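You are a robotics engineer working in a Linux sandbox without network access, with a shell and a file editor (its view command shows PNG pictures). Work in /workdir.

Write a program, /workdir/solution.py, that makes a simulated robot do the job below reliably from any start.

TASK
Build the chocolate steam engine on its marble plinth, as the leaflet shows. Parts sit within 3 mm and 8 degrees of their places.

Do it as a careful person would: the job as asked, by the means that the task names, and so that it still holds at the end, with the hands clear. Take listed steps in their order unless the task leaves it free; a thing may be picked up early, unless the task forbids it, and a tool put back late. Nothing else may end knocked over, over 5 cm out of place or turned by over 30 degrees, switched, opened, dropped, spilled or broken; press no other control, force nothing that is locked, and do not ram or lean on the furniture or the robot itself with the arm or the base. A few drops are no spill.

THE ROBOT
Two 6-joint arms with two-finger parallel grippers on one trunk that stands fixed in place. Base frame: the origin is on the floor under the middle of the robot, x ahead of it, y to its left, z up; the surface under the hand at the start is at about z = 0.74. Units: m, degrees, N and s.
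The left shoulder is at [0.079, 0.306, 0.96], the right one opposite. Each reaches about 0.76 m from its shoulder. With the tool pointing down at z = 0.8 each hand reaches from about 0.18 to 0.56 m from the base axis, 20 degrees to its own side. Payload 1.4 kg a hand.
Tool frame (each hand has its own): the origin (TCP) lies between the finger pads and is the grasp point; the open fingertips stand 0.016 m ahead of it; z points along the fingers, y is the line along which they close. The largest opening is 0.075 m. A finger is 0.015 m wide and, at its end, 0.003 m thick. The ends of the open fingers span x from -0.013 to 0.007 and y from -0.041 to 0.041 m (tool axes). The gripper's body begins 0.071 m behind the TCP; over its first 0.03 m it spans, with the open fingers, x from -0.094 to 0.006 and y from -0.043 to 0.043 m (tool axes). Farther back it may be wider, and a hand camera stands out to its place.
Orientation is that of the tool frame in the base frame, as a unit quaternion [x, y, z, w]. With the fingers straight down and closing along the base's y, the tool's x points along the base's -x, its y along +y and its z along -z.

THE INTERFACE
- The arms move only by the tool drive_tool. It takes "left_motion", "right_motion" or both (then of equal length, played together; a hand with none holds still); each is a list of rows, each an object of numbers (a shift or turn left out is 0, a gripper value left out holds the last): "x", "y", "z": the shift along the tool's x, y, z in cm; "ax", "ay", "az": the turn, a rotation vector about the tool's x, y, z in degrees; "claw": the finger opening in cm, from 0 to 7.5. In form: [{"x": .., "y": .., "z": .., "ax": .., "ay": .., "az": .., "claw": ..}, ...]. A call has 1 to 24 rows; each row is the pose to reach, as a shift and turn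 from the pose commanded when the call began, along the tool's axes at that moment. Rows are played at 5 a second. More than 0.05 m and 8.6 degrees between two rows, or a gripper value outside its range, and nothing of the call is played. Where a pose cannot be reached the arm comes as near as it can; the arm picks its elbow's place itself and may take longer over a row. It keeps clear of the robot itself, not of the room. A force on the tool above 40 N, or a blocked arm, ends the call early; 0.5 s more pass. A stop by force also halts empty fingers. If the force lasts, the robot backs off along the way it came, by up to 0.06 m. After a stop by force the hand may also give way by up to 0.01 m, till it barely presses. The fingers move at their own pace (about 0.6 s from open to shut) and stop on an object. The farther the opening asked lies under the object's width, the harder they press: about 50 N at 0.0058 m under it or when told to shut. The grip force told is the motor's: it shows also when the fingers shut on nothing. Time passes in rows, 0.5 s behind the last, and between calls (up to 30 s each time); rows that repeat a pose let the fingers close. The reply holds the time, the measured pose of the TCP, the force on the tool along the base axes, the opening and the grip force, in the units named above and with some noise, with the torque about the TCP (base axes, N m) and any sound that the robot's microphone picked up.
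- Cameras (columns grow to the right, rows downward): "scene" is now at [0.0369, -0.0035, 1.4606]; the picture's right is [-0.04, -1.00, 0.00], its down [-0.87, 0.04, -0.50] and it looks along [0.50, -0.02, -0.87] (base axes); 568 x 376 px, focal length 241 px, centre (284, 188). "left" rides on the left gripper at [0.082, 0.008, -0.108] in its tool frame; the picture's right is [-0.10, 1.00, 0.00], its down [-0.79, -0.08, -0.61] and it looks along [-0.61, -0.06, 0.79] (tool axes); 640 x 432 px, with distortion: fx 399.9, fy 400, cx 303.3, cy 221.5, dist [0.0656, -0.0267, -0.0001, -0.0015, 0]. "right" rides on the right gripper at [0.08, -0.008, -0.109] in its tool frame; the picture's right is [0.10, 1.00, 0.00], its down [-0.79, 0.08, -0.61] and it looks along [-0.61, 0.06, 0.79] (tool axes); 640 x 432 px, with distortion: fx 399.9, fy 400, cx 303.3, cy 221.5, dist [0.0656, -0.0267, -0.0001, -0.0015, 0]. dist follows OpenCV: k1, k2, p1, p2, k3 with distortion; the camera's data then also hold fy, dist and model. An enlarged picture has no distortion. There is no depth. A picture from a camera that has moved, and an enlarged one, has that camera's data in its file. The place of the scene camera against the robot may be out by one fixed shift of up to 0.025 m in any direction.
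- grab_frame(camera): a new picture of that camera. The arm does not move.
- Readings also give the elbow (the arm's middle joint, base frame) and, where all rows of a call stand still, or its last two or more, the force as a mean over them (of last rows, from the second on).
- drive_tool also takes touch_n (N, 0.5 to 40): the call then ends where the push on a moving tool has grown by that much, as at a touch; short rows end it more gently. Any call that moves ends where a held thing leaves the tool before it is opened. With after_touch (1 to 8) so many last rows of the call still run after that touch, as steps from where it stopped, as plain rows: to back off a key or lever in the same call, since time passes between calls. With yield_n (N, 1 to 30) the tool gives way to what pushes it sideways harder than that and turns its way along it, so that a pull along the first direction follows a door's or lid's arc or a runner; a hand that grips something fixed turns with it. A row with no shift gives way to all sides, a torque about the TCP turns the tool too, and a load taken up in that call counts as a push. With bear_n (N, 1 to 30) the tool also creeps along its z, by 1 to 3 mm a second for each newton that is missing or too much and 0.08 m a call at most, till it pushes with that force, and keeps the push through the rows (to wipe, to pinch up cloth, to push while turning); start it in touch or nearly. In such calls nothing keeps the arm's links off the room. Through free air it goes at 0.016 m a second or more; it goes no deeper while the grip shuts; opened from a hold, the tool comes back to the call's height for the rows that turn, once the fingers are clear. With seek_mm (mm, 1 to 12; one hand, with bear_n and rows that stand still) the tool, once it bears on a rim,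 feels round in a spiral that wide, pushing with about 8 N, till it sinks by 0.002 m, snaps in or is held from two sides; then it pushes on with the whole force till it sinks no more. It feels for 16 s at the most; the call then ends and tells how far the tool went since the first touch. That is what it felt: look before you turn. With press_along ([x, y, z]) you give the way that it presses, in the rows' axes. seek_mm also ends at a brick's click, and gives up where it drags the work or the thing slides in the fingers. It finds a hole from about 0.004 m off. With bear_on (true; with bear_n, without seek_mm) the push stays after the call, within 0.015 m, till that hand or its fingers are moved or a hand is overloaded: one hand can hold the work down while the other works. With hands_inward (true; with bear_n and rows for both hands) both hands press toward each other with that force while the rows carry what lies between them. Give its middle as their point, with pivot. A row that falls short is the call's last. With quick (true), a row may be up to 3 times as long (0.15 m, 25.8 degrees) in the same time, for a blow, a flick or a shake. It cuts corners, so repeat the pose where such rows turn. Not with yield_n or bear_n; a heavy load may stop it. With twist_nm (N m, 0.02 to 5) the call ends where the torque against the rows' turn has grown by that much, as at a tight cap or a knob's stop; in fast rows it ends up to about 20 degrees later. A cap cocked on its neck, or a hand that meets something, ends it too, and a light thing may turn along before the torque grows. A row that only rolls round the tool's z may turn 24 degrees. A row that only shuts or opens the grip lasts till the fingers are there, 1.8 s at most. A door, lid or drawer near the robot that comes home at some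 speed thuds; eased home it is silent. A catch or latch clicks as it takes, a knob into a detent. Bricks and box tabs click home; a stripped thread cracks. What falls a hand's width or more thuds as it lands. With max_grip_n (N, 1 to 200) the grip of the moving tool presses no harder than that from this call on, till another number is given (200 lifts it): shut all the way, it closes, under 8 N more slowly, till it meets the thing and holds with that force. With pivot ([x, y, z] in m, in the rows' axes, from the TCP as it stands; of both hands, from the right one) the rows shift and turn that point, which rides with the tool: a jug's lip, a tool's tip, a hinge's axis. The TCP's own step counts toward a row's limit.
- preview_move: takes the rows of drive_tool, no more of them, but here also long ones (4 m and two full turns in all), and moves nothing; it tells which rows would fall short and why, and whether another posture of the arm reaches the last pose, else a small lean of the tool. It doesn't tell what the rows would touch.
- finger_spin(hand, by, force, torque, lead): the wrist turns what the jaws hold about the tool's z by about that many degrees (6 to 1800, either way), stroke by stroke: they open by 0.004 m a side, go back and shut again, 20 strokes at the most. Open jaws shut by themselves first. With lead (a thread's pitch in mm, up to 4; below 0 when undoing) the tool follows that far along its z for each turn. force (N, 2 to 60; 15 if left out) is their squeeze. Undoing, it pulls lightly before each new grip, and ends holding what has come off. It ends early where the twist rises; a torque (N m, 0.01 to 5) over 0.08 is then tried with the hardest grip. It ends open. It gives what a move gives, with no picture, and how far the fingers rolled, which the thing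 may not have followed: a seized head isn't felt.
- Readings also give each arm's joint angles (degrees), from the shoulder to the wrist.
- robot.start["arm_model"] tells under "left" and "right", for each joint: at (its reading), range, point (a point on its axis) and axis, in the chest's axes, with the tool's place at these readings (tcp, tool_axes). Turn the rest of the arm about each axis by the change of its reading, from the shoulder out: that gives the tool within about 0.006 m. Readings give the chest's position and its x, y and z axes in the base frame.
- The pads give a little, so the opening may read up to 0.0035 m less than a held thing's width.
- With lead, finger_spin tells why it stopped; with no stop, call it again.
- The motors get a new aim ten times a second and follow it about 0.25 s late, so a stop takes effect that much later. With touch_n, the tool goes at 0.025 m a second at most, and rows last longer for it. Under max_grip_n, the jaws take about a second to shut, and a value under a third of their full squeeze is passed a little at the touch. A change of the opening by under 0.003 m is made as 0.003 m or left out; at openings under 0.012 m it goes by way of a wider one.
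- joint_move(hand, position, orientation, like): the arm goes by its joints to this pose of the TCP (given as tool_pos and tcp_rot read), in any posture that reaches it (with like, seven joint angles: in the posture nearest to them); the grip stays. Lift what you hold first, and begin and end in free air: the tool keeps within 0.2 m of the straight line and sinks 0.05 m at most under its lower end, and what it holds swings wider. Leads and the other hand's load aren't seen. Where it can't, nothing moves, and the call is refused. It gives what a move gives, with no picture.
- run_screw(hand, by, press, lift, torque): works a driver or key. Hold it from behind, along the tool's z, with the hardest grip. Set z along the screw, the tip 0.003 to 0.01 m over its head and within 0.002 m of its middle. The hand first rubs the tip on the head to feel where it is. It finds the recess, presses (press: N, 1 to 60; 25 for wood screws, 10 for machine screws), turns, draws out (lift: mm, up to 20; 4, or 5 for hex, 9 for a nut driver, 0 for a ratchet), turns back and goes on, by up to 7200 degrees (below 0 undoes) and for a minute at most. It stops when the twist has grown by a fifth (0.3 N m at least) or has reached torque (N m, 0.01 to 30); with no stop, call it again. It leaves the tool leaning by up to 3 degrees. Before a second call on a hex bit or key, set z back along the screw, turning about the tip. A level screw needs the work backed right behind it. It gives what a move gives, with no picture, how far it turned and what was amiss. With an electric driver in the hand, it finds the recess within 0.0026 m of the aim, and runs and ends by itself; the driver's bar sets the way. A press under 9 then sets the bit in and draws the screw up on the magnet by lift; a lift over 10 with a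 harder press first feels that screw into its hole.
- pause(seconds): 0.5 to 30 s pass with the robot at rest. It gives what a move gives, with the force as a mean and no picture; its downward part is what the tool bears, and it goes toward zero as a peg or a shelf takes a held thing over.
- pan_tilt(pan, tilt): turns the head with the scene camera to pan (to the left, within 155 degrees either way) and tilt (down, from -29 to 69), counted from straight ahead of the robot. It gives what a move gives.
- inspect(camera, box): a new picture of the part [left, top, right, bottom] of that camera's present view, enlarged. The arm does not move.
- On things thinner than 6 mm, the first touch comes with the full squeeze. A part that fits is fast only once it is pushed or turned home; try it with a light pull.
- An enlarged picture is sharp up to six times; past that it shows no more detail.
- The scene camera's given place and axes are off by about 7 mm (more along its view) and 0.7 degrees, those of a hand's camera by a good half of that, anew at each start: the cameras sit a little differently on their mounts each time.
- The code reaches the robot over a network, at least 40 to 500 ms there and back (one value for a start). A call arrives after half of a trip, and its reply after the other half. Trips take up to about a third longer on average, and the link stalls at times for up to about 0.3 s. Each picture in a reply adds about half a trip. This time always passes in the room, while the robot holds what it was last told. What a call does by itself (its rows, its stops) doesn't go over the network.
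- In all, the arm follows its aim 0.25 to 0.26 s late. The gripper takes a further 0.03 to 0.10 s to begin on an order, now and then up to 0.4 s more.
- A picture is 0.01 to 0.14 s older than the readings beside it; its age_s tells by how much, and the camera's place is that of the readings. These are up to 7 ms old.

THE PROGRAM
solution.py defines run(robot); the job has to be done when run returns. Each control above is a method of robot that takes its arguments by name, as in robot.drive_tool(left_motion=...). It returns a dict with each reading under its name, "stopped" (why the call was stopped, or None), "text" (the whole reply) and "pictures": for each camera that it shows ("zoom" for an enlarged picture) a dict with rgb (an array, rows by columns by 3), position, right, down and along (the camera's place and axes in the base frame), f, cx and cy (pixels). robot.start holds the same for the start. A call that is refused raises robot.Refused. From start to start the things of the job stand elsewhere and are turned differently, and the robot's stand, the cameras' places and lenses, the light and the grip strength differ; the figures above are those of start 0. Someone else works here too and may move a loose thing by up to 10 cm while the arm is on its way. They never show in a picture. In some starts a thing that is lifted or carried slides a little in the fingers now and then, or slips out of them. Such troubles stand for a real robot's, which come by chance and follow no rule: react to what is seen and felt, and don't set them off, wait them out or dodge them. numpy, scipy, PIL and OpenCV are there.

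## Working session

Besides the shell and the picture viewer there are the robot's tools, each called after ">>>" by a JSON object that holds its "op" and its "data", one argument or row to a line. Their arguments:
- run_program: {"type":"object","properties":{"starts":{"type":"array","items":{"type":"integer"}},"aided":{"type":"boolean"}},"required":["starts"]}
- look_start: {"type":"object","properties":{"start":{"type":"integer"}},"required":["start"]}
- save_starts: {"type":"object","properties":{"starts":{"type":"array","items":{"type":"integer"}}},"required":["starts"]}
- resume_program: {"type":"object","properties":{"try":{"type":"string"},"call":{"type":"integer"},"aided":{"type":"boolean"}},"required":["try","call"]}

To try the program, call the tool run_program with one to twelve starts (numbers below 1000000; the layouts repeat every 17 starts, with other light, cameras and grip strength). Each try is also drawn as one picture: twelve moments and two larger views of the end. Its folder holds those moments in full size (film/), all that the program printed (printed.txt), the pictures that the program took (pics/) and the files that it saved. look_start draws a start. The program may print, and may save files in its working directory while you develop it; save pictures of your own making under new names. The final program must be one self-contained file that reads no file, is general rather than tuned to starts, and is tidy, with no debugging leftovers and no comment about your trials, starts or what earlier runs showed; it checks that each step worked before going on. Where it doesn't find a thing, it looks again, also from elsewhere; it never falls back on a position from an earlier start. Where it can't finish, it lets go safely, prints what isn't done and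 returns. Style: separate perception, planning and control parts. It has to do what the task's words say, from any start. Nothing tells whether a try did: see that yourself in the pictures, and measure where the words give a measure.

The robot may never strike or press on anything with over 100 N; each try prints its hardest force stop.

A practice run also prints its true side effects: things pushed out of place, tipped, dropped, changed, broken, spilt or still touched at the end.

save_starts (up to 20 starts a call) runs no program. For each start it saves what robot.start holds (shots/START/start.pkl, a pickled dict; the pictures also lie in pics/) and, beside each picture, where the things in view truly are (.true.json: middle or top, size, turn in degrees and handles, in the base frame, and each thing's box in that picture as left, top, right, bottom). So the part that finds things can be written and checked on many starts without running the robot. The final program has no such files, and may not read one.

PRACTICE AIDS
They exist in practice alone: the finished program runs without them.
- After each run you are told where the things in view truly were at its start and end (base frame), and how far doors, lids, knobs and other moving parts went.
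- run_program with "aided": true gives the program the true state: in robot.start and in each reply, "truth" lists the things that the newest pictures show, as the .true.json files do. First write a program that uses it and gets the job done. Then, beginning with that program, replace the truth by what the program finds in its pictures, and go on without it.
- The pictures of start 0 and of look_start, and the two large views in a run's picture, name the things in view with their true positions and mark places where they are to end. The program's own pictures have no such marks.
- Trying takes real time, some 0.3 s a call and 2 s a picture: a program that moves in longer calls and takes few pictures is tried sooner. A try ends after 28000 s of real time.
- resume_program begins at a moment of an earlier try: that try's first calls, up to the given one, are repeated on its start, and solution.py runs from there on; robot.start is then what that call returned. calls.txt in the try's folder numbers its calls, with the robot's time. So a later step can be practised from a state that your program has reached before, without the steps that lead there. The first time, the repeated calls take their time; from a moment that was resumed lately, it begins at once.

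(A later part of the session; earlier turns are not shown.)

```bash
cd /workdir; cat src/50_pictures.py src/52_fitting.py
```

```text
# ======================================================================================
# Perception: pictures and their colours
# ======================================================================================

# For each material from TABLE to GREY: mean, standard deviation and correlations of its colour
# features (log red/green, log blue/green, log brightness), counted from those of the lit table top
COLOURS = np.array([
    [(0.002, -0.002, -0.14), (0.014, 0.014, 0.17), (-0.12, -0.17, 0.29)],
    [(0.124, -0.121, 0.13), (0.017, 0.018, 0.21), (-0.43, -0.43, 0.44)],
    [(0.341, -0.193, -1.25), (0.104, 0.065, 0.31), (-0.80, -0.65, 0.60)],
    [(0.511, -0.390, -0.97), (0.070, 0.088, 0.23), (-0.91, -0.39, 0.41)],
    [(1.026, -0.199, -0.90), (0.211, 0.081, 0.25), (-0.78, -0.32, 0.21)],
    [(0.162, -0.273, 0.13), (0.030, 0.029, 0.19), (-0.77, -0.51, 0.60)],
    [(0.337, -0.831, -0.62), (0.053, 0.113, 0.19), (-0.84, 0.19, -0.07)],
    [(0.283, -1.141, -0.32), (0.019, 0.228, 0.15), (-0.62, -0.23, -0.10)],
    [(0.087, -0.077, -0.91), (0.037, 0.037, 0.37), (-0.73, -0.35, 0.29)]])
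WHITE_OVER_TABLE = np.array([0.128, -0.126, 0.33])
WHITENING = [np.linalg.inv(np.linalg.cholesky(np.outer(sd, sd) * [[1, a, b], [a, 1, c], [b, c, 1]])).astype(np.float32)
             for _, sd, (a, b, c) in COLOURS]


def colour_features(rgb):
    return np.log(np.maximum(rgb, 0) + 4) @ np.float32([[1, 0, 1 / 3], [-1, -1, 1 / 3], [0, 1, 1 / 3]])


def table_tint(rgb):
    """The hue that a camera gives the table top, the bluest large surface in its picture."""
    features = colour_features(cv2.blur(rgb, (5, 5))[::5, ::5]).reshape(-1, 3)
    hues = features[(features[:, 2] > np.log(80)) & (features[:, 2] < np.log(235)), :2]
    blueness = hues[:, 1] - hues[:, 0]
    tint = np.median(hues[blueness >= np.percentile(blueness, 70)], 0)
    for _ in range(3):
        apart = np.linalg.norm(hues - tint, axis=1)
        tint = np.median(hues[apart <= max(0.04, apart.min())], 0)
    return tint


def table_brightness(rgb, tint):
    """How bright the lit table top comes out at this picture's exposure."""
    features = colour_features(cv2.blur(rgb, (5, 5))[::5, ::5]).reshape(-1, 3)
    features = np.vstack([features, features - WHITE_OVER_TABLE])
    usable = (np.linalg.norm(features[:, :2] - tint, axis=1) < 0.04) & (features[:, 2] > np.log(50))
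    return np.percentile(features[usable, 2], 70) if usable.sum() > 50 else np.log(150)


def stitch(whole, details, scale):
    """The whole picture at a larger scale, with enlarged parts of it laid in at the same exposure."""
    rgb = cv2.resize(whole["rgb"].astype(np.float32), None, fx=scale, fy=scale, interpolation=cv2.INTER_CUBIC)
    f, centre = whole["f"] * scale, np.array([whole["cx"], whole["cy"]]) * scale
    for detail in details:
        k = f / detail["f"]
        warp = np.column_stack([k * np.eye(2), centre - k * np.array([detail["cx"], detail["cy"]]) + (k - 1) / 2])
        unclipped = 255 * (detail["rgb"].max(-1) < 253).astype(np.uint8)
        part, inside = [cv2.warpAffine(image, warp, rgb.shape[1::-1]) for image in (detail["rgb"], unclipped)]
        inside = inside == 255
        if inside.any():
            rgb[inside] = part[inside] * (rgb[inside].mean() / part[inside].mean())
    return rgb, f, centre


class View:
    """A picture without distortion, taken by a camera body; riders are bodies given in the camera's frame."""

    def __init__(self, rgb, f, centre, camera, tint, riders=()):
        self.smooth = cv2.GaussianBlur(rgb, (0, 0), 0.7)
        self.f, self.middle, self.size = f, centre - 0.5, np.array(rgb.shape[1::-1])
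        self.camera, self.riders = camera, list(riders)
        self.table_colour = np.float32([*tint, table_brightness(rgb, tint)])
        self.charts = {}

    @property
    def eye(self):
        return self.camera.pose[:3, 3]

    def local(self, points):
        return apply(inv(self.camera.pose), points)

    def pixels(self, local):
        return local[..., :2] / np.maximum(local[..., 2:], 1e-3) * self.f + self.middle

    def project(self, points):
        return self.pixels(self.local(points))

    def rays(self, pixels):
        local = np.concatenate([(pixels - self.middle) / self.f, np.ones_like(pixels[..., :1])], -1)
        return unit(local) @ self.camera.pose[:3, :3].T

    def at_height(self, pixel, z):
        ray = self.rays(pixel)
        return self.eye + ray * (z - self.eye[2]) / min(ray[2], -0.05)

    def holds(self, pixels, margin=0.0):
        return np.all((pixels >= margin) & (pixels <= self.size - 1 - margin), -1)

    def may_show(self, body):
        pixels = self.project(body.corners)
        return self.local(body.centre)[2] > 0 and (pixels.max(0) > 0).all() and (pixels.min(0) < self.size).all()

    def placed_riders(self):
        return [Body(self.camera.pose @ rider.pose, rider.shape) for rider in self.riders]

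    def cast(self, pixels, bodies):
        return Hits(self.eye, self.rays(pixels), bodies)

    def colours(self, pixels):
        return cv2.remap(self.smooth, pixels.astype(np.float32), None, cv2.INTER_LINEAR,
                         borderMode=cv2.BORDER_REPLICATE)

    def likeness(self, rgb):
        """How well each material explains these colours, from 0 to 1 for the best one."""
        features = colour_features(rgb) - self.table_colour
        odds = np.zeros(rgb.shape[:-1] + (UNKNOWN + 1,), np.float32)
        for material, whiten in enumerate(WHITENING):
            apart = (features - np.float32(COLOURS[material, 0])) @ whiten.T
            odds[..., material] = np.sqrt(np.linalg.det(whiten)) * (1 + np.sum(apart ** 2, -1) / 4) ** -1.75
        return odds / odds.max(-1, keepdims=True)

    def chart(self, stride):
        """The likeness of the materials on a coarser grid."""
        if stride not in self.charts:
            cells = self.size // stride
            whole_cells = self.smooth[:cells[1] * stride, :cells[0] * stride]
            self.charts[stride] = self.likeness(cv2.resize(whole_cells, tuple(cells), interpolation=cv2.INTER_AREA))
        return self.charts[stride]

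    def covered(self, bodies, stride):
        """Which cells of that grid lie within the outline of the bodies."""
        mask = np.zeros(self.size[::-1] // stride, np.uint8)
        for body in bodies:
            to_camera = inv(self.camera.pose) @ body.pose
            for piece in body.shape.pieces:
                local = apply(to_camera, piece.corners)
                if local[:, 2].max() > 0.01:
                    cells = np.clip((self.pixels(local) + 0.5) / stride - 0.5, -2e4, 2e4)
                    cv2.fillConvexPoly(mask, cv2.convexHull(np.round(cells).astype(np.int32)), 1)
        return mask > 0


class Template:
    """The materials that some bodies should show on a view's coarse grid."""

    def __init__(self, view, bodies, stride, margin=0):
        cells = np.vstack([view.project(body.corners) for body in bodies]) / stride
        limits = -margin, view.size // stride + margin
        self.low = np.clip(np.floor(cells.min(0)), limits[0], limits[1] - 1).astype(int)
        self.high = np.clip(np.ceil(cells.max(0)), self.low + 1, limits[1]).astype(int)
        grid = np.stack(np.meshgrid(*[np.arange(a, b) for a, b in zip(self.low, self.high)]), -1)
        hits = view.cast((grid.reshape(-1, 2) + 0.5) * stride - 0.5, bodies)
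        self.material = hits.material.reshape(grid.shape[:2])
        self.areas = np.bincount(hits.material, minlength=UNKNOWN + 1)[:UNKNOWN]
        self.stride = stride

    def slide(self, gain, window):
        """The best sum of gain over the template, shifted by up to window cells, and that shift in pixels."""
        low, high = self.low - window, self.high + window
        patch = np.zeros((high[1] - low[1], high[0] - low[0], gain.shape[2]), np.float32)
        (x0, y0), (x1, y1) = np.clip([low, high], 0, gain.shape[1::-1])
        patch[y0 - low[1]:y1 - low[1], x0 - low[0]:x1 - low[0]] = gain[y0:y1, x0:x1]
        offsets = np.arange(-window, window + 1)
        score = -1e-3 * np.hypot(offsets, offsets[:, None])
        for material in np.flatnonzero(self.areas):
            score += cv2.matchTemplate(np.ascontiguousarray(patch[..., material]),
                                       (self.material == material).astype(np.float32), cv2.TM_CCORR)
        row, column = np.unravel_index(score.argmax(), score.shape)
        return score[row, column], np.array([offsets[column], offsets[row]]) * self.stride


def gain_chart(view, stride, hiding):
    """What each cell says for (1) or against (-1) each material; cells behind these bodies say nothing."""
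    return (2 * view.chart(stride) - 1) * ~view.covered(hiding + view.placed_riders(), stride)[..., None]


def stride_for(view, body):
    """A grid on which the body is some twenty cells across."""
    across = 2 * body.shape.radius * view.f / np.linalg.norm(body.centre - view.eye)
    return int(2 ** np.clip(np.round(np.log2(across / 30)), 1, 3))


# ======================================================================================
# Perception: fitting poses to the edges in a picture
# ======================================================================================

SIZE_DOUBT = 0.3 * MM


class Edges:
    """Points on the edges of one body that a view should show, with the picture's edges found near them.

    swell is the share by which the body looks larger than its model.
    """

    def __init__(self, view, body, bodies, reach, swell=0.0, most=300):
        self.view, self.body, self.swell = view, body, swell
        self._sample(bodies + view.placed_riders(), most)
        if len(self.points):
            self._search(int(min(reach * np.median(self.per_metre), 40)) + 3)

    def _sample(self, bodies, most):
        view, shape = self.view, self.body.shape
        to_camera = inv(view.camera.pose) @ self.body.pose
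        eye = inv(to_camera)[:3, 3]
        facing = np.einsum("ekj,ej->ek", shape.edge_normals, eye - shape.edge_ends[:, 0]) > 0
        ends = apply(to_camera, shape.edge_ends)
        ends = ends[((facing[:, 0] != facing[:, 1]) | (facing[:, 0] & shape.edge_sharp)) & (ends[..., 2].min(1) > 0.02)]
        run = np.diff(view.pixels(ends), axis=1)[:, 0]
        length = np.linalg.norm(run, axis=1)
        total = np.cumsum(length)
        marks = np.arange(1.5, length.sum(), 3.0)
        which = np.searchsorted(total, marks)
        share = np.stack([total[which] - marks, length[which] - total[which] + marks], 1) / ends[which, :, 2]
        local = np.einsum("ek,ekj->ej", share / share.sum(1, keepdims=True), ends[which])
        keep = np.flatnonzero(view.holds(view.pixels(local), 6))
        keep = keep[::len(keep) // (3 * most) + 1]
        depth = np.linalg.norm(local, axis=1)
        keep = keep[view.cast(view.pixels(local[keep]), bodies).nearness * (depth[keep] - 0.3 * MM) < 1]
        pixels, normals = view.pixels(local[keep]), unit(run[which[keep]]) @ np.array([[0, 1], [-1, 0]])
        beside = np.maximum(1.5, 0.4 * MM * view.f / local[keep, 2:])
        one, other = [view.cast(pixels + s * beside * normals, bodies) for s in BOTH]
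        own = bodies.index(self.body)
        covered = [(h.owner != own) & (h.nearness * (depth[keep] - 3 * MM) > 1) for h in (one, other)]
        differs = (one.material != other.material) | (np.sum(one.normal * other.normal, 1) < 0.7)
        good = differs & ((one.owner == own) | (other.owner == own)) & ~covered[0] & ~covered[1]
        keep = keep[good]
        self.points, self.pixels, self.normals = apply(inv(to_camera), local[keep]), pixels[good], normals[good]
        self.materials = np.stack([one.material[good], other.material[good]], 1)
        self.per_metre = view.f / local[keep, 2]

    def _search(self, reach):
        across = np.arange(-reach - 3, reach + 4)
        line = self.pixels[:, None] + across[:, None] * self.normals[:, None]
        tangent = self.normals[:, None, ::-1] * (1, -1)
        profile = sum(self.view.colours(line + s * tangent) for s in (-1.2, 0, 1.2)) / 3
        slope = np.linalg.norm(profile[:, 2:] - profile[:, :-2], axis=-1)
        before, here, after = slope[:, 1:-3], slope[:, 2:-2], slope[:, 3:-1]
        peak = (here > before) & (here >= after) & (here > 3) & self.view.holds(line[:, 3:-3], 4)
        self.offsets = across[3:-3] + 0.5 * (before - after) / np.minimum(before - 2 * here + after, -1e-6) * peak
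        self.strength = peak * here ** 2 / (here ** 2 + 10 ** 2) * self._plausible(profile)

    def _plausible(self, profile):
        """How well the colours on both sides of each place on the profiles suit the materials expected there."""
        like = np.take_along_axis(self.view.likeness(profile), self.materials[:, None], -1)
        before, after = like[:, :-6], like[:, 6:]
        change = np.maximum(before[..., 0] - after[..., 0], after[..., 1] - before[..., 1])
        crease = 0.4 * np.minimum(before[..., 0], after[..., 0])
        return 0.1 + 0.9 * np.where(self.materials[:, :1] == self.materials[:, 1:], crease, np.clip(2 * change, 0, 1))

    def match(self, width):
        """Camera-frame points, their distance in pixels to the best edge within about width (m), and its weight."""
        points = self.points + self.swell * (self.points - self.body.shape.centre)
        local = apply(inv(self.view.camera.pose) @ self.body.pose, points)
        miss = np.sum((self.view.pixels(local) - self.pixels) * self.normals, 1)[:, None] - self.offsets
        weight = self.strength * np.exp(-0.5 * (miss / np.maximum(width * self.per_metre, 1.2)[:, None]) ** 2)
        best = weight.argmax(1)[:, None]
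        return local, np.take_along_axis(miss, best, 1)[:, 0], np.take_along_axis(weight, best, 1)[:, 0]

    def linearise(self, width):
        """Weighted residuals, and their derivatives by a step of the camera, one of the body, and its swell."""
        local, miss, weight = self.match(width)
        pull = np.column_stack([self.normals, -np.sum(self.normals * local[:, :2], 1) / local[:, 2]])
        pull *= self.per_metre[:, None]
        on_body = pull @ self.view.camera.pose[:3, :3].T @ self.body.pose[:3, :3]
        columns = np.column_stack([miss, -pull, -np.cross(local, pull), on_body, np.cross(self.points, on_body),
                                   np.sum(on_body * (self.points - self.body.shape.centre), 1)])
        return np.split(columns * np.sqrt(weight / (0.8 ** 2 + (width * self.per_metre) ** 2))[:, None], [1, 7, 13], 1)

    def support(self):
        """The share of the edges between two materials that the picture confirms, and their number."""
        clear = self.materials[:, 0] != self.materials[:, 1]
        if not clear.any():
            return 0.0, 0
        return float(np.minimum(2 * self.match(0.5 * MM)[2][clear], 1).mean()), int(clear.sum())


class Fit:
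    """Moves the free bodies or camera, against their priors, till the measured bodies' edges lie on the view's.

    The priors are the poses and spreads that the free bodies have; guesses may give other poses to begin from.
    """

    def __init__(self, view, bodies, measured, free, guesses=(), reaches=(6 * MM, 2.5 * MM, 1.2 * MM)):
        self.priors = {b: (b.pose, np.linalg.inv(b.spread)) for b in free}
        self.slots = {b: slice(6 * i, 6 * i + 6) for i, b in enumerate(free)}
        self.swells = np.zeros(len(measured))
        self.firmness = np.array([body.shape.radius / SIZE_DOUBT for body in measured]) ** 2
        for body, guess in guesses:
            body.pose = guess
        for reach in reaches:
            self.edges = {b: Edges(view, b, bodies, reach, swell) for b, swell in zip(measured, self.swells)}
            for width in np.geomspace(reach / 2, reach / 4, 4):
                self._step(width)

    def _step(self, width):
        poses = 6 * len(self.slots)
        H, g = np.diag(np.r_[np.zeros(poses), self.firmness]), np.r_[np.zeros(poses), self.firmness * self.swells]
        for body, (mean, information) in self.priors.items():
            H[self.slots[body], self.slots[body]] = information
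            g[self.slots[body]] = information @ pose_step(inv(mean) @ body.pose)
        for k, edges in enumerate(self.edges.values(), poses):
            if len(edges.points):
                miss, *blocks = edges.linearise(width)
                J = np.zeros((len(miss), len(g)))
                for slot, columns in zip((self.slots.get(edges.view.camera), self.slots.get(edges.body), [k]), blocks):
                    if slot:
                        J[:, slot] = columns
                H, g = H + J.T @ J, g + J.T @ miss[:, 0]
        self.covariance = np.linalg.inv(H)
        steps = -self.covariance @ g
        for body, slot in self.slots.items():
            body.pose = body.pose @ step_pose(steps[slot])
        self.swells += steps[poses:]
        for edges, swell in zip(self.edges.values(), self.swells):
            edges.swell = swell

    def spread(self, body):
        return self.covariance[self.slots[body], self.slots[body]]

    def support(self, body):
        return self.edges[body].support()

    def overall_support(self, bodies):
        """The share of these bodies' edges that the picture confirms, and their number."""
        shares, counts = np.transpose([(0, 0)] + [self.support(body) for body in bodies if body in self.edges])
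        return shares @ counts / (counts.sum() + 10), counts.sum()

    def undo(self, bodies):
        for body in bodies:
            body.pose = self.priors[body][0]


def colour_shift(view, bodies, distance, window):
    """The shift across the line of sight, up to window at that distance, that best lays the bodies on their colours."""
    per_metre = view.f / distance
    stride = int(2 ** np.clip(np.round(np.log2(1.2 * MM * per_metre)), 1, 3))
    cells = int(window * per_metre / stride) + 1
    pixels = Template(view, bodies, stride, cells).slide(gain_chart(view, stride, []), cells)[1]
    return shift(view.camera.pose[:3, :2] @ pixels / per_metre)
```

```bash
cd /workdir; cat src/54_finding.py src/56_scene.py
```

```text
# ======================================================================================
# Perception: finding things that lie on the table
# ======================================================================================

def floor_height(points, things):
    """Height of the table or board under these points."""
    on_board = np.zeros(points.shape[:-1], bool)
    for board in (t for t in things if t.kind is BOARD):
        on_board |= np.all(np.abs(apply(inv(board.pose), points)[..., :2]) < board.shape.high[:2], -1)
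    return TABLE_Z + BOARD_HEIGHT * on_board


def level_spread(T, across, up, tilt, turn):
    """Covariance, in the axes of pose T, from standard deviations along and about the room's axes."""
    return spread_seen_from(pose(T[:3, :3]), spread_of((across, across, up), (tilt, tilt, turn)))


def resting_spread(thing, across, turn, doubt=0.0):
    """A fixture lies flat on the table; a part may lean on a rib or on the edge of a board."""
    if thing.kind.pinches:
        return level_spread(thing.pose, across, 1.5 * MM + doubt, min(5 * DEG, 3 * MM / thing.shape.radius), turn)
    return level_spread(thing.pose, across, 0.2 * MM + doubt, 0.1 * DEG + doubt, turn)


def leaning(T, shape, things):
    """The pose that a part takes when let down from a level pose onto the table and the boards."""
    middle = apply(T, shape.centre)
    points = apply(T, shape.surface_points(3 * MM))
    floor = floor_height(points, things)
    if np.ptp(floor) == 0:
        return shift((floor - points[:, 2]).max() * Z) @ T
    rise, *slopes = linprog([1, 0, 0], -np.column_stack([np.ones(len(points)), (points - middle)[:, :2]]) / MM,
                            (points[:, 2] - floor) / MM, bounds=[(None, None)] + [(-0.3, 0.3)] * 2).x
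    return pose(turn_between(Z, [-slopes[0], -slopes[1], 1]), middle + rise * Z) @ shift(-middle) @ T


def table_outline(view, stride):
    """Which cells of a coarse grid lie within the outline of the table top."""
    top = cv2.morphologyEx((view.chart(8)[..., TABLE] > 0.9).astype(np.uint8), cv2.MORPH_OPEN, np.ones((3, 3)))
    count, labels, stats, _ = cv2.connectedComponentsWithStats(top)
    mask = np.zeros(view.size[::-1] // stride, np.uint8)
    if count > 1:
        cells = np.argwhere(labels == 1 + stats[1:, cv2.CC_STAT_AREA].argmax())[:, ::-1]
        cv2.fillConvexPoly(mask, cv2.convexHull(((cells + 0.5) * 8 / stride).astype(np.int32)), 1)
    return mask > 0


class Finder:
    """Looks through one view for a thing of some kind that the known things don't account for."""

    def __init__(self, view, kind, known, on_table=False):
        self.view, self.kind, self.known = view, kind, [t for t in known if view.may_show(t)]
        self.rests = np.concatenate(list(kind.turned_rests(15 * DEG)))
        self.sample = self._laid(self.rests[0], view.middle)
        self.stride = stride_for(view, self.sample)
        hiding = [t for t in self.known if t.kind is not BOARD or kind is BOARD]
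        self.gain = gain_chart(view, self.stride, hiding)
        if on_table:
            self.gain *= table_outline(view, self.stride)[..., None]

    def _laid(self, rest, pixel):
        """A thing resting so, with its middle at that pixel."""
        height = apply(rest, self.kind.shape.centre)[2]
        floor = floor_height(self.view.at_height(pixel, TABLE_Z + height), self.known)
        floor = floor if self.kind.pinches else TABLE_Z
        middle = self.view.at_height(pixel, floor + height)
        return Thing(shift(middle - height * Z) @ rest, self.kind.shape, kind=self.kind)

    def spots(self, most=6):
        """Pixels round which the mix of colours is most like the kind's."""
        areas = Template(self.view, [self.sample], self.stride, 50).areas
        blur = 0.5 * np.sqrt(areas.sum() / np.pi)
        heat = sum(np.minimum(cv2.GaussianBlur(np.maximum(self.gain[..., m], 0), (0, 0), blur), areas[m] / areas.sum())
                   for m in np.flatnonzero(areas))
        spots, least = [], max(0.15, 0.4 * heat.max())
        while len(spots) < most and heat.max() > least:
            row, column = np.unravel_index(heat.argmax(), heat.shape)
            spots.append((np.array([column, row]) + 0.5) * self.stride)
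            cv2.circle(heat, (int(column), int(row)), int(3 * blur), 0, -1)
        return spots

    def _slid(self, rest, pixel, share):
        template = Template(self.view, [self._laid(rest, pixel)], self.stride, 20)
        score, offset = template.slide(self.gain, int(share * max(template.material.shape)) + 1)
        return score, rest, pixel + offset

    def _guesses(self, spot, most=5):
        """The few distinct poses of rest near that pixel whose colours match best."""
        trials = sorted((self._slid(rest, spot, 0.4) for rest in self.rests), key=lambda t: -t[0])
        trials = sorted((self._slid(rest, pixel, 0.15) for _, rest, pixel in trials[:26]), key=lambda t: -t[0])
        guesses = []
        for score, rest, pixel in trials:
            thing = self._laid(rest, pixel)
            fresh = all(pose_gap(other.pose @ self.kind.symmetries, thing.pose)[1].min() > 35 * DEG for other in guesses)
            upright = rest[2, 2] > 0.9 and len(self.kind.symmetries) > 2
            if fresh and score > 0.5 * trials[0][0] > 0 and (len(guesses) < most or upright):
                guesses.append(thing)
        return guesses

    def _let_down(self, thing):
        """The part, leaning on what is under it, with its middle at the same pixel."""
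        if self.kind.pinches:
            pixel = self.view.project(thing.centre)
            thing.pose = leaning(thing.pose, thing.shape, self.known)
            thing.pose = shift(self.view.at_height(pixel, thing.centre[2]) - thing.centre) @ thing.pose
        return thing

    def _rate(self, thing, doubt, reach):
        """Fit the thing to the picture's edges; gives its merit and the share of its edges that were found."""
        thing.spread = resting_spread(thing, 10 * MM, 15 * DEG, doubt)
        fit = Fit(self.view, self.known + [thing], [thing], [thing], reaches=np.geomspace(reach, 1.5 * MM, 3))
        share, count = fit.support(thing)
        score = Template(self.view, [thing], self.stride).slide(self.gain, 0)[0]
        likely = 1 if thing.pose[2, 2] > 0.9 else 0.85 if thing.pose[2, 2] > -0.9 else 0.7
        area = score * (self.stride * np.linalg.norm(thing.centre - self.view.eye) / self.view.f) ** 2
        return (likely * area * share ** 2, share) if count > 12 else (0, 0)

    def find(self, spots=None, doubt=0.0, rival=None):
        """The thing that the picture bears out best, or None.

        doubt is that of the camera's height; a rival is what is believed to be there, and has the benefit of the doubt.
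        """
        reach = max(0.12 * self.kind.shape.radius, 4 * MM)
        things = [self._let_down(thing) for spot in spots or self.spots() for thing in self._guesses(spot)]
        rated = [(*self._rate(thing, doubt, reach), thing) for thing in things]
        if rival:
            twin = Thing(rival.pose, rival.shape, kind=rival.kind)
            merit, share = self._rate(twin, doubt, 2 * MM)
            rated.append((1.15 * merit, share, twin))
        merit, share, thing = max(rated, key=lambda r: r[0], default=(0, 0, None))
        return thing if merit > 0 and share > self.kind.enough_support else None


# ======================================================================================
# Perception: keeping track of the things and of the arms' true poses
# ======================================================================================

FIXTURES = [PLINTH, LEAFLET, BOARD, BOARD]
PARTS = sorted((seat.kind for seat in SEATS), key=lambda kind: -kind.shape.radius)
FEW_EDGES = 25
SEATED_SPREAD = spread_of((0.5 * MM, 0.5 * MM, 0.3 * MM), (0.3 * DEG, 0.3 * DEG, 0.7 * DEG))


def levelled(T, z):
    return pose(turn_between(T[:3, 2], Z) @ T[:3, :3], [T[0, 3], T[1, 3], z])


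def without_each(items, others):
    """The items, less one for each of the others."""
    items = list(items)
    for other in others:
        if other in items:
            items.remove(other)
    return items


class Scene:
    """The things known to lie on the table or to sit on the engine."""

    def __init__(self):
        self.things = []

    def first(self, kind):
        return next((t for t in self.things if t.kind is kind), None)

    def loose(self, kind=None):
        return [t for t in self.things if t.kind in PARTS and t.seat is None and kind in (None, t.kind)]

    def occupant(self, seat):
        return next((t for t in self.things if t.seat is seat), None)

    def engine(self):
        return [self.first(PLINTH)] + [t for t in self.things if t.seat]

    def without(self, thing):
        return [t for t in self.things if t is not thing]

    def missing(self, kinds):
        return without_each(kinds, [thing.kind for thing in self.things])

    def seat_pose(self, seat):
        return self.first(seat.carrier).pose @ shift(np.array(seat.place) * MM)

    def open_seats(self):
        """The empty seats of the first step that isn't done."""
        return next(filter(None, ([seat for seat in step if not self.occupant(seat)] for step in STEPS)), [])

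    def add(self, thing):
        thing.spread = resting_spread(thing, 0.5 * MM if thing.kind is PLINTH else 2 * MM,
                                      0.1 * DEG if thing.kind is PLINTH else 4 * MM / thing.shape.radius / 2)
        self.things.append(thing)

    def search(self, view, kinds, on_table=False, doubt=0.0):
        """Add those of the missing things that the view shows."""
        for kind in self.missing(kinds):
            thing = Finder(view, kind, self.things, on_table).find(doubt=doubt)
            if thing:
                self.add(thing)

    def relocate_engine(self, view):
        """Follow the plinth, and what sits on it, if it has been moved; tells how far that was."""
        engine, plinth = self.engine(), self.first(PLINTH)
        kind = Kind("engine", merged_shape(engine), ONCE, [-Z], [], enough_support=0.45)
        finder = Finder(view, kind, [t for t in self.things if t.kind is BOARD], True)
        found = finder.find(rival=Thing(plinth.pose, kind.shape, kind=kind))
        distance = np.linalg.norm(found.corners - apply(plinth.pose, kind.shape.corners), axis=1).max() if found else 0
        if distance < 2.5 * MM:
            return 0.0
        change = found.pose @ inv(plinth.pose)
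        for thing in engine:
            thing.pose = change @ thing.pose
        return distance

    def forget_unseen(self, view):
        """Drop the things that the view doesn't show where they are believed to be."""
        for thing in [t for t in self.things if t.kind is not PLINTH]:
            believed = thing.pose
            share, count = locate_body(view, thing, self.things, [believed], 4 * MM)
            thing.pose = believed
            if (count >= FEW_EDGES and share < 0.3) if thing.seat else share < thing.kind.enough_support:
                self.things.remove(thing)

    def level(self, view):
        """Correct the camera's height and tilt till the fixtures, as it sees them, lie flat on the table."""
        self.things = [t for t in self.things if t.kind is not LEAFLET]
        guesses = [(t, t.pose) for t in self.things]
        for thing in self.things:
            thing.pose = levelled(thing.pose, TABLE_Z)
            thing.spread = resting_spread(thing, 50 * MM, 10 * DEG)
        Fit(view, self.things, self.things, [view.camera] + self.things, guesses)
        fixtures, self.things = self.things, []
        for thing in fixtures:
            self.add(thing)
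        self.search(view, FIXTURES, True)


def locate_camera(view, things, doubtful=None):
    """Fit a hand camera, and within their spreads the things it shows, but for a doubtful one; gives the fit."""
    shown = [t for t in things if view.may_show(t)]
    marks = [t for t in shown if t.kind is not LEAFLET and t is not doubtful]
    if not marks:
        return None
    centre = min((t.centre for t in marks), key=lambda c: np.linalg.norm(view.project(c) - view.middle))
    distance = max(view.local(centre)[2], 0.1)
    sd = np.sqrt(np.diag(view.camera.spread))
    window = 6 * MM + 3 * np.hypot(sd[:2], distance * sd[4:2:-1]).max()
    guess = inv(colour_shift(view, marks, distance, window)) @ view.camera.pose
    reaches = np.geomspace(np.clip(0.3 * window, 4 * MM, 10 * MM), 1.2 * MM, 4 if window > 25 * MM else 3)
    return Fit(view, shown, marks, [view.camera] + marks, [(view.camera, guess)], reaches)


def locate_body(view, body, others, guesses, window=10 * MM):
    """Fit one body, from the best of these poses or of places up to window beside them.

    Gives the share of its edges that the picture confirms, and their number.
    """
    prior, shown = body.pose, [t for t in others if t is not body and view.may_show(t)] + [body]
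    results = []
    for guess, slide in itertools.product(guesses, (False, True)):
        if slide:
            guess = colour_shift(view, [Body(guess, body.shape)], view.local(body.centre)[2], window) @ guess
        fit = Fit(view, shown, [body], [body], [(body, guess)], (4 * MM, 2 * MM, 1.2 * MM))
        share, count = fit.support(body)
        results.append((share - 0.03 * len(results) ** 0.5, share, count, body.pose))
        body.pose = prior
        if share > 0.8 or (count < FEW_EDGES and len(results) == 1):
            break
    _, share, count, body.pose = max(results, key=lambda result: result[0])
    return share, count


def locate_held(view, held, mount, others):
    """Fit the part in the hand, which may have slid down or swung between the pads; tells whether it was made out."""
    tool = view.camera.pose @ inv(mount)
    spread = spread_of(0.6 * MM, np.array([1.5, 5, 1.5]) * DEG)
    spread[:3, :3] += np.outer(*[2 * MM * tool[2, :3] * (1, 0, 1)] * 2)
    body = Body(tool @ held.pose, held.shape, spread_seen_from(shift(-PAD) @ held.pose, spread))
    swings = shift(PAD) @ pose(rot(np.array([0, -12, 12, -25, 25])[:, None] * DEG * Y)) @ shift(-PAD)
    view.riders, riders = view.riders[:-1], view.riders
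    share, count = locate_body(view, body, others, tool @ swings @ held.pose)
    view.riders = riders
    if share > 0.55 and count >= FEW_EDGES:
        held.pose = inv(tool) @ body.pose
        return True
    return False


def measure_mount(view, gap):
    """The hand camera's pose in the tool frame, from where it sees the open fingers; None if it doesn't."""
    tips, roots = [Body(np.eye(4), shape) for shape in finger_shapes(gap)]
    camera = view.camera
    camera.spread = spread_of((3 * MM, 3 * MM, 5 * MM), 0.3 * DEG)
    guess = inv(colour_shift(view, [tips], 0.13, 12 * MM)) @ camera.pose
    fit = Fit(view, [tips, roots], [tips], [camera], [(camera, guess)], np.geomspace(6 * MM, 1.2 * MM, 4))
    return camera.pose if fit.support(tips)[0] > 0.7 else None


class ArmModel:
    """Learns from the hand camera how the tool's true pose differs from the one the joint readings give.

    Its state: joint offsets, the joints' sag under load, shift and tilt of the arm's base, and a
    remainder at the tool that fades as the arm moves on.
    """
    OFFSETS, SAG, SHIFT, TILT, REST = np.split(np.arange(21), [6, 10, 13, 15])
    DOUBT = np.r_[[2 * DEG] * 6, np.array([3, 3, 8, 8]) * DEG, 15 * MM, 15 * MM, 3 * MM, [0.3 * DEG] * 2,
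                  [1.5 * MM] * 3, [0.3 * DEG] * 3]

    def __init__(self, side):
        self.side, self.mount, self.mount_measured = side, nominal_mount(side), False
        self.state, self.covariance = np.zeros(21), np.diag(self.DOUBT ** 2)
        self.last_q = np.zeros(6)

    def _fading(self, q):
        return np.exp(-np.linalg.norm(q - self.last_q, axis=-1, keepdims=True) / 0.8)

    def _tool(self, q, state):
        points, T = arm_chain(self.side, q)
        across = np.stack([-np.sin(q[..., 0]), np.cos(q[..., 0]), 0 * q[..., 0]], -1)
        axes = np.stack([across] * 3 + [unit(np.cross(points[..., 3, :] - points[..., 2, :], across))], -2)
        levers = np.sum(np.cross(T[..., None, :3, 3] - points, -Z) * axes, -1)
        bent = q + state[self.OFFSETS]
        bent[..., 1:5] += levers * state[self.SAG]
        base = ARM_BASE[self.side]
        moved = pose(rot([*state[self.TILT], 0]), base + state[self.SHIFT]) @ shift(-base)
        return moved @ forward(self.side, bent) @ step_pose(state[self.REST] * self._fading(q))

    def tool(self, q):
        """The true tool poses at these joint readings."""
        return self._tool(q, self.state)

    def joints(self, T, rounds=2):
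        """The joint readings at which the tool truly has these poses, and the room left to their limits."""
        q, room = inverse(self.side, T)
        for _ in range(rounds):
            q, room = inverse(self.side, T @ inv(self.tool(q)) @ forward(self.side, q))
        return q, room

    def camera(self, q):
        """Take note that the arm has moved to q; gives its camera, with the spread of what is known of it."""
        keep = np.ones(21)
        keep[self.REST] = min(self._fading(q)[0], 0.98)
        self.state[self.REST] *= self._fading(q)
        self.covariance = self.covariance * np.outer(keep, keep) + np.diag((1 - keep ** 2) * self.DOUBT ** 2)
        self.last_q = q
        expected = self.tool(q) @ self.mount
        nudged = np.array([self._tool(q, self.state + nudge) @ self.mount for nudge in 1e-4 * np.eye(21)])
        self.slopes = pose_step(inv(expected) @ nudged).T / 1e-4
        return Body(expected, None, self.slopes @ self.covariance @ self.slopes.T)

    def shake(self, doubt):
        """Allow for the scene having shifted against the arm by about that much."""
        self.covariance[self.SHIFT[:2], self.SHIFT[:2]] += doubt ** 2

    def learn(self, camera, spread):
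        """Take in where a picture showed that camera to be."""
        gain = self.covariance @ self.slopes.T @ np.linalg.inv(camera.spread)
        self.covariance -= gain @ (camera.spread - spread) @ gain.T
        for _ in range(3):
            self.state += gain @ pose_step(inv(self.tool(self.last_q) @ self.mount) @ camera.pose)
```

```bash
cd /workdir; cat src/60_grasping.py src/62_paths.py
```

```text
# ======================================================================================
# Planning: grasps, and chains of them from where a part lies to its seat
# ======================================================================================

HOVER, LIFT = 45 * MM, 35 * MM
SPARE_TO_TAKE, SPARE_TO_LEAVE = 10 * MM, 5 * MM
WIDEST, PAD = 75 * MM, 8 * MM * Z
REGRASP_COST = 4.0
HAND_CORNERS = np.array([(x, y, z) for y in (-1, 1) for x, y, z in (
    (4, 5 * y, 15), (-6, 5 * y, 13), (-18, 5 * y, 0), (-95, 45 * y, -62), (6, 45 * y, -62), (90, 18 * y, -103))]) * MM


def clearance(poses, balls, bodies, far, table=True):
    """For each pose, the least distance (at most far) of the balls that ride on it from the bodies and the table."""
    points = apply(poses, balls[:, :3])
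    room = np.minimum(points[..., 2] - TABLE_Z - balls[:, 3] if table else np.full(points.shape[:-1], far), far)
    limit = np.broadcast_to(far + balls[:, 3], room.shape).ravel()
    flat = points.reshape(-1, 3)
    low, high = flat.min(0) - limit.max(), flat.max(0) + limit.max()
    for body in bodies:
        corners = body.corners
        if (corners.max(0) > low).all() and (corners.min(0) < high).all():
            distance = body.shape.distance(apply(inv(body.pose), flat), limit)
            room = np.minimum(room, distance.reshape(room.shape) - balls[:, 3])
    return room.min(-1)


def part_balls(shape):
    points = shape.surface_points(max(5 * MM, shape.radius / 9))
    return np.column_stack([points, np.zeros(len(points))])


def way_out(tools):
    """The direction in which open fingers come to a part and leave it."""
    return unit(Z - tools[..., :3, 2])


def moved(T, by):
    return shift(by) @ T


@dataclass(eq=False)
class Grasp:
    """The tool's pose in the part's frame; askew is how the part turns, in the tool frame, as the fingers close."""
    tool: np.ndarray
    width: float
    cost: float
    askew: np.ndarray = field(default_factory=lambda: np.eye(4))
    spare: float = SPARE_TO_TAKE

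    @property
    def opening(self):
        return min(self.width + self.spare, WIDEST)


@functools.cache
def grasps_of(kind, step, depths=((13, 1.0), (9, 0.3), (4, 0.0), (-2, 0.0))):
    """All ways, step apart, to pinch a part so that only the pads touch it; depths are (mm ahead of the TCP, cost)."""
    grasps = []
    for point, axis, width, cost in kind.pinches:
        across = unit(np.cross(axis, Z if abs(axis[2]) < 0.7 else Y))
        around = rot(np.arange(0, 2 * np.pi - 1e-6, step)[:, None] * axis) @ np.stack([across, axis, np.cross(across, axis)], 1)
        for depth, shallow in depths:
            tools = pose(around, np.array(point) * MM) @ shift(np.array([0.3 * (13 - depth) - 1, 0, -depth]) * MM)
            room = clearance(tools, hand_balls(width * MM), [Body(np.eye(4), kind.shape)], 1 * MM, table=False)
            grasps += [Grasp(tool, width * MM, cost + shallow) for tool in tools[room > -0.8 * MM]]
    return grasps


def above_table(tools):
    """A quick test of whether the fingertips, the hand's body and its camera stay above the table."""
    return (tools[..., 2, :3] @ HAND_CORNERS.T).min(-1) + tools[..., 2, 3] > TABLE_Z


def reaching_grasps(thing, models, most=400):
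    """For a part at the edge of reach: fingertip pinches in fine steps, which may also come at it askew."""
    grasps = grasps_of(thing.kind, 3 * DEG, ((12.5, 1.0),))
    turns = np.array([(a, 0, b) for a in range(-30, 31, 10) for b in range(-30, 31, 10) if np.hypot(a, b) < 33]) * DEG
    askew = shift(12.5 * MM * Z) @ pose(rot(turns)) @ shift(-12.5 * MM * Z)
    square = thing.pose @ thing.kind.symmetries[:, None] @ np.array([g.tool for g in grasps])
    s, g = np.nonzero(square[..., 2, 2] < -0.1)
    tools = square[s, g, None] @ askew
    room = np.max([inverse(m.side, moved(tools, -m.state[m.SHIFT]))[1] for m in models], 0) / DEG
    fees = np.array([grasp.cost for grasp in grasps])[g, None] + (np.linalg.norm(turns, axis=1) / (12 * DEG)) ** 2
    worth = np.where((room > -3) & above_table(tools), fees + 6 * np.maximum(1 - room / 15, 0) ** 2, np.inf)
    best = np.full((len(grasps), len(turns)), np.inf)
    np.minimum.at(best, g, worth)
    chosen = np.argsort(best, axis=None)[:min(most, np.isfinite(best).sum())]
    return [Grasp(grasps[k].tool, grasps[k].width, grasps[k].cost + (np.linalg.norm(turns[a]) / (12 * DEG)) ** 2, askew[a],
                  SPARE_TO_TAKE + 0.7 * min(grasps[k].width, 40 * MM) * np.linalg.norm(turns[a]))
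            for k, a in zip(*np.unravel_index(chosen, best.shape))]


def posture_cost(q, room, tools):
    """Upright hands with room at all joints work best."""
    tilt = np.arccos(np.clip(-tools[..., 2, 2], -1, 1))
    return (tilt / (45 * DEG)) ** 2 + (q[..., 4] / (55 * DEG)) ** 4 + 2 * np.maximum(1 - room / (15 * DEG), 0) ** 2


def crowding(room, wanted, least):
    return np.where(room > least, ((wanted - room) / (2.5 * MM)) ** 2, np.inf)


class Station:
    """A pose at which the part is taken or left, with the cost of each arm, grasp and symmetry there.

    The costs begin as low estimates; check works out the real ones of those that matter.
    """

    def __init__(self, planner, T, fee=0.0, seat=None, source=False):
        self.planner, self.pose, self.fee, self.seat, self.source = planner, T, fee, seat, source
        grasps, symmetries = planner.grasps, planner.kind.symmetries
        self.cost = np.full((len(SIDES), len(grasps), len(symmetries)), np.inf, np.float32)
        self.checked = np.zeros(self.cost.shape, bool)
        frames = planner.taking if source else planner.holding
        downward = np.einsum("sj,gj->gs", (T @ symmetries)[:, 2, :3], frames[:, :3, 2]) < -0.15
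        g, s = np.nonzero(downward)
        tools = self.tools(g, s)
        high = above_table(tools)
        g, s, tools = g[high], s[high], tools[high]
        for arm, model in enumerate(planner.models):
            q, room = inverse(model.side, moved(tools, -model.state[model.SHIFT]))
            fine = (room > -8 * DEG) & (np.abs(q[:, 4]) < 75 * DEG)
            self.cost[arm, g[fine], s[fine]] = 0.9 * posture_cost(q, room + 8 * DEG, tools)[fine]
        self.best, self.batch = self.cost.min(-1), 12

    def tools(self, g, s):
        frames = self.planner.taking if self.source else self.planner.holding
        return self.pose @ self.planner.kind.symmetries[s] @ frames[g]

    def check(self, arm, priority):
        """Work out the real costs of the most promising unchecked choices of that arm."""
        order = np.where(self.checked[arm], np.inf, self.cost[arm] + priority[:, None])
        self.batch = min(2 * self.batch, 200)
        chosen = np.argsort(order, axis=None)[:self.batch]
        g, s = np.unravel_index(chosen[np.isfinite(order.ravel()[chosen])], order.shape)
        self.cost[arm, g, s] = np.maximum(self.real_costs(arm, g, self.tools(g, s)), self.cost[arm, g, s])
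        self.checked[arm, g, s], self.best = True, self.cost.min(-1)

    def real_costs(self, arm, g, tools):
        """What it costs that arm to come to these tool poses with these grasps, and to go away again."""
        planner, way = self.planner, way_out(tools)
        sweep = np.stack([moved(tools, by) for by in (0 * way, 0.2 * HOVER * way, 0.5 * HOVER * way, HOVER * way,
                                                      0.4 * LIFT * Z, LIFT * Z)])
        q, room = planner.models[arm].joints(sweep[[0, 3, 5]], 1)
        cost = posture_cost(q[0], room.min(0), tools)
        cost[(room.min(0) < 2 * DEG) | (np.abs(q[..., 4]).max(0) > 70 * DEG)] = np.inf
        openings = np.round([planner.grasps[k].width + SPARE_TO_LEAVE if not self.source else planner.grasps[k].opening
                             for k in g], 3)
        for opening in np.unique(openings[np.isfinite(cost)]):
            these, balls = np.flatnonzero((openings == opening) & np.isfinite(cost)), hand_balls(opening)
            floor = clearance(sweep[0, these], balls, planner.boards, 3 * MM)
            cost[these] += crowding(floor, 3 * MM, 0.3 * MM)
            for poses, bodies, wanted, least in ((sweep[:1], planner.obstacles, 5 * MM, planner.least_room),
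                                                 (sweep[:4], [Body(self.pose, planner.kind.shape)], 1.5 * MM, 0.7 * MM),
                                                 (sweep, planner.obstacles, 3 * MM, planner.least_room)):
                these = these[np.isfinite(cost[these])]
                if len(these):
                    cost[these] += crowding(clearance(poses[:, these], balls, bodies, wanted, False).min(0), wanted, least)
        cost[[planner.is_barred(arm, tool) for tool in tools]] = np.inf
        return cost

    def choice(self, arm, g):
        """The best symmetry for that arm and grasp."""
        return int(self.cost[arm, g].argmin())


@dataclass(eq=False)
class Transfer:
    """One carry of a part: the arm, its grasp, the tool's pose to take it, and the part's pose where it is left."""
    side: str
    grasp: Grasp
    symmetry: np.ndarray
    goal: np.ndarray
    seat: Seat
    cost: float

    def taking(self, thing):
        return thing.pose @ self.symmetry @ self.grasp.tool @ self.grasp.askew

    def grip(self, thing, tool):
        """The part's pose in the tool frame once the fingers, closing at that pose, have squared and centred it."""
        planned = self.symmetry @ self.grasp.tool
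        found = inv(tool) @ thing.pose @ planned
        squared = shift(PAD) @ pose(turn_between(found[:3, 1], Y)) @ shift(-PAD) @ found
        return moved(squared, -squared[1, 3] * Y) @ inv(planned)


class TransferPlanner:
    """Finds the cheapest chain of carries, by way of free places on the table, and gives the first of them."""

    def __init__(self, scene, models, thing, seats, barred=(), favoured=None):
        self.scene, self.models, self.thing, self.kind, self.seats = scene, models, thing, thing.kind, seats
        self.boards = [t for t in scene.things if t.kind is BOARD]
        self.obstacles = [t for t in scene.without(thing) if t.kind is not BOARD] + [TRUNK]
        self.least_room = 0.3 * MM
        self.barred = barred
        self.arm_fee = np.array([[0.0 if favoured in (None, side) else 0.4] for side in SIDES])

    def is_barred(self, arm, tool):
        """Whether this arm has failed at nearly this pose before."""
        gaps = [pose_gap(tool, T) for side, T in self.barred if side == SIDES[arm]]
        return any(distance < 8 * MM and angle < 20 * DEG for distance, angle in gaps)

    def _use(self, grasps):
        self.grasps = grasps
        self.holding = np.array([g.tool for g in grasps])
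        self.taking = np.array([g.tool @ g.askew for g in grasps])
        self.fees = np.array([g.cost for g in grasps])

    def _table_stations(self, rests):
        """For each pose of rest and each region of the table, the place with the most room round the part."""
        balls = part_balls(self.kind.shape)
        boards, others = self.boards, self.obstacles
        x, y = np.meshgrid(np.linspace(0.29, 0.62, 12), np.linspace(-0.5, 0.5, 36))
        places = np.stack([x, y, 0 * x], -1).reshape(6, 6, 3, 4, 3).swapaxes(1, 2).reshape(18, 24, 3)
        places[..., 2] = floor_height(places, boards)
        stations = []
        for rest in rests:
            poses = moved(rest, places)
            outline = apply(poses, self.kind.shape.centre + 1.3 * (balls[::3, :3] - self.kind.shape.centre))
            flat = (floor_height(outline, boards) == places[..., 2:]).all(-1) & (outline[..., 0].min(-1) > 0.23)
            room = np.zeros(flat.shape)
            room[flat] = clearance(poses[flat], balls[::3], others, 50 * MM, False)
            fees = 2 * (1 - room / (50 * MM)) ** 2 + 0.5 * (places[..., 2] > TABLE_Z) + 2 * (rest[2, 2] < 0.9)
            fees[room < 15 * MM] = np.inf
            stations += [Station(self, poses[region, k], fees[region, k] + REGRASP_COST)
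                         for region, k in enumerate(fees.argmin(1)) if np.isfinite(fees[region, k])]
        return stations

    def _cheapest(self, start, stations):
        """The cheapest chain by the present costs, as (station, arm, grasp, cost of the rest of the chain by grasp)."""
        best = np.array([station.best for station in stations])
        fees = np.array([station.fee for station in stations])[:, None, None]
        is_seat = np.array([station.seat is not None for station in stations])
        leaving = [np.where(is_seat[:, None, None], best + fees, np.inf)]
        for _ in range(0 if is_seat.all() else 3):
            onward = (best + self.fees + leaving[-1].min(0)).min((1, 2), keepdims=True)
            leaving.append(best + fees + np.where(is_seat[:, None, None], 0, onward))
        chain, here, taking = [], None, start + self.arm_fee
        for options in reversed(leaving):
            total = taking + self.fees + options
            k, arm, g = np.unravel_index(total.argmin(), total.shape)
            chain.append((here, stations[k], arm, g, total[k, arm, g], (self.fees + options[k])[arm],
                          (self.fees + taking)[arm]))
            here, taking = stations[k], best[k]
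            if here.seat:
                break
        return chain

    def _solve(self, source, start, stations):
        for _ in range(300):
            chain = self._cheapest(source.best if source else start, stations)
            if not np.isfinite(chain[0][4]):
                return None
            unchecked = [(station, arm, priority) for origin, goal, arm, g, _, after, before in chain
                         for station, priority in ((origin or source, after), (goal, before))
                         if station and not station.checked[arm, g, station.choice(arm, g)]]
            if not unchecked:
                _, goal, arm, g, cost = chain[0][:5]
                symmetries = self.kind.symmetries
                return Transfer(SIDES[arm], self.grasps[g], symmetries[source.choice(arm, g) if source else 0],
                                goal.pose @ symmetries[goal.choice(arm, g)], goal.seat, float(cost))
            for station, arm, priority in unchecked:
                station.check(arm, priority)
        return None

    def allows(self, transfer):
        """Whether the part, as it lies now, can still be taken as that carry has it."""
        self._use([transfer.grasp])
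        source = Station(self, self.thing.pose, source=True)
        return source.real_costs(SIDES.index(transfer.side), [0], transfer.taking(self.thing)[None])[0] < transfer.cost + 3

    def plan(self, in_hand=None):
        """The first carry, or None. in_hand is the (side, grasp) that already holds the part."""
        self.least_room = -0.7 * MM if in_hand else 0.3 * MM
        rests = list(self.kind.turned_rests(30 * DEG))
        stages = [(15, False, [], REGRASP_COST + 2), (15, False, rests[:1], 14), (5, not in_hand, rests[:1], 40),
                  (15, False, rests, np.inf)]
        plans = []
        for step, reaching, rests, good_enough in stages:
            self._use(([in_hand[1]] if in_hand else []) + grasps_of(self.kind, step * DEG)
                      + (reaching_grasps(self.thing, self.models) if reaching else []))
            source = None if in_hand else Station(self, self.thing.pose, source=True)
            start = np.full((len(SIDES), len(self.grasps)), np.inf)
            if in_hand:
                start[SIDES.index(in_hand[0]), 0] = 0
            stations = [Station(self, moved(self.scene.seat_pose(seat), height * MM * Z), (height / 5) ** 2, seat)
                        for seat in self.seats for height in (0, *seat.slides)]
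            stations += self._table_stations(np.concatenate(rests)) if rests else []
            plans += filter(None, [self._solve(source, start, stations)])
            if plans and min(p.cost for p in plans) < good_enough:
                break
        return min(plans, key=lambda p: p.cost, default=None)


# ======================================================================================
# Planning: free ways for an arm, and places to look from
# ======================================================================================

def parked(side):
    """Joint angles at which the arm is beside the table, out of the other's way and the scene camera's."""
    return np.array([80 if side == "left" else -80, -10, 112, 70, 0, 0]) * DEG


def within_limits(q):
    return np.clip(q, np.where(np.arange(6) == 2, 25 * DEG, JOINT_LOW + 3 * DEG), JOINT_HIGH - 3 * DEG)


def joint_line(vias, step=1.5 * DEG):
    parts = [np.linspace(a, b, int(np.abs(b - a).max() / step) + 2)[1:] for a, b in zip(vias, vias[1:])]
    return np.vstack([vias[0]] + parts)


def free_way(model, start, goal, balls, obstacles, margin):
    """Joint readings from start to goal, as low as keeps the balls on the tool that margin clear; None if none does.

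    Near both ends the way may be as close to things as the ends themselves are.
    """
    ends = model.tool(np.array([start, goal]))
    at_ends = np.minimum(clearance(ends, balls, obstacles, margin), margin) - 1 * MM
    radial = unit((ends[:, :3, 3] - ARM_BASE[model.side]) * (1, 1, 0))
    best, best_slack = None, -margin / 2
    for level, inward in itertools.product(TABLE_Z + np.array([0, 90, 130, 170, 220, 280]) * MM, (0, 0.06, 0.14)):
        raised = moved(ends, np.maximum(level - ends[:, 2, 3:], 0) * Z - inward * radial)
        vias = within_limits(model.joints(raised, 1)[0]) if level > TABLE_Z or inward else []
        way = joint_line([start, *vias, goal])
        tools = model.tool(way)
        from_ends = np.linalg.norm(tools[:, None, :3, 3] - ends[:, :3, 3], axis=-1)
        needed = np.minimum((at_ends + 0.2 * from_ends).min(1), margin)
        slack = (clearance(tools, balls, obstacles, margin) - needed).min()
        if slack >= 0:
            return way
        if slack > best_slack:
            best, best_slack = way, slack
    return best


def clear_above(model, tool, balls, obstacles):
    """Joint readings that put the tool just high enough over that pose to be well clear, or as high as it reaches."""
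    raised = moved(tool, (LIFT + np.arange(5)[:, None] * 12 * MM) * Z)
    q, room = model.joints(raised)
    reached = max(np.cumprod(room > 3 * DEG).sum(), 1)
    return q[clearance(raised[:reached], balls, obstacles, 14 * MM).argmax()]


def viewpoints(model, target, distance, obstacles, count, margin=40 * MM):
    """Joint readings, as unlike as may be, at which the hand camera has the target in clear view above the fingers."""
    outward = np.arctan2(*(target - ARM_BASE[model.side])[1::-1])
    swing, tilt, roll = np.reshape(np.meshgrid(np.arange(-45, 46, 15), np.arange(-15, 61, 15), np.arange(-105, 106, 15)),
                                   (3, -1, 1)) * DEG
    R = rot((outward + swing) * Z) @ rot((np.pi / 2 - tilt) * Y) @ rot(roll * X) @ TOOL_AT_ZERO
    tools = pose(R, target - R @ apply(model.mount, distance * unit([0, -0.25, 1])))
    q, room = model.joints(tools, 1)
    sights = unit((tools @ model.mount)[:, :3, 3] - target)
    fine = np.flatnonzero((room > 10 * DEG) & (np.abs(q[:, 4]) < 50 * DEG) & (sights[:, 2] > 0.35))
    if len(fine):
        fine = fine[clearance(tools[fine], hand_balls(WIDEST)[::3], obstacles, margin) >= margin - 1e-9]
    if not len(fine):
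        return []
    q, sights = q[fine], sights[fine]
    chosen = [np.argmax(sights[:, 2] - 0.1 * np.abs(q[:, 4:]).sum(1))]
    while len(chosen) < count:
        chosen.append(np.argmax(np.linalg.norm(q[:, None] - q[chosen], axis=-1).min(1) + 2 * sights[:, 2]))
    return list(q[chosen])
```

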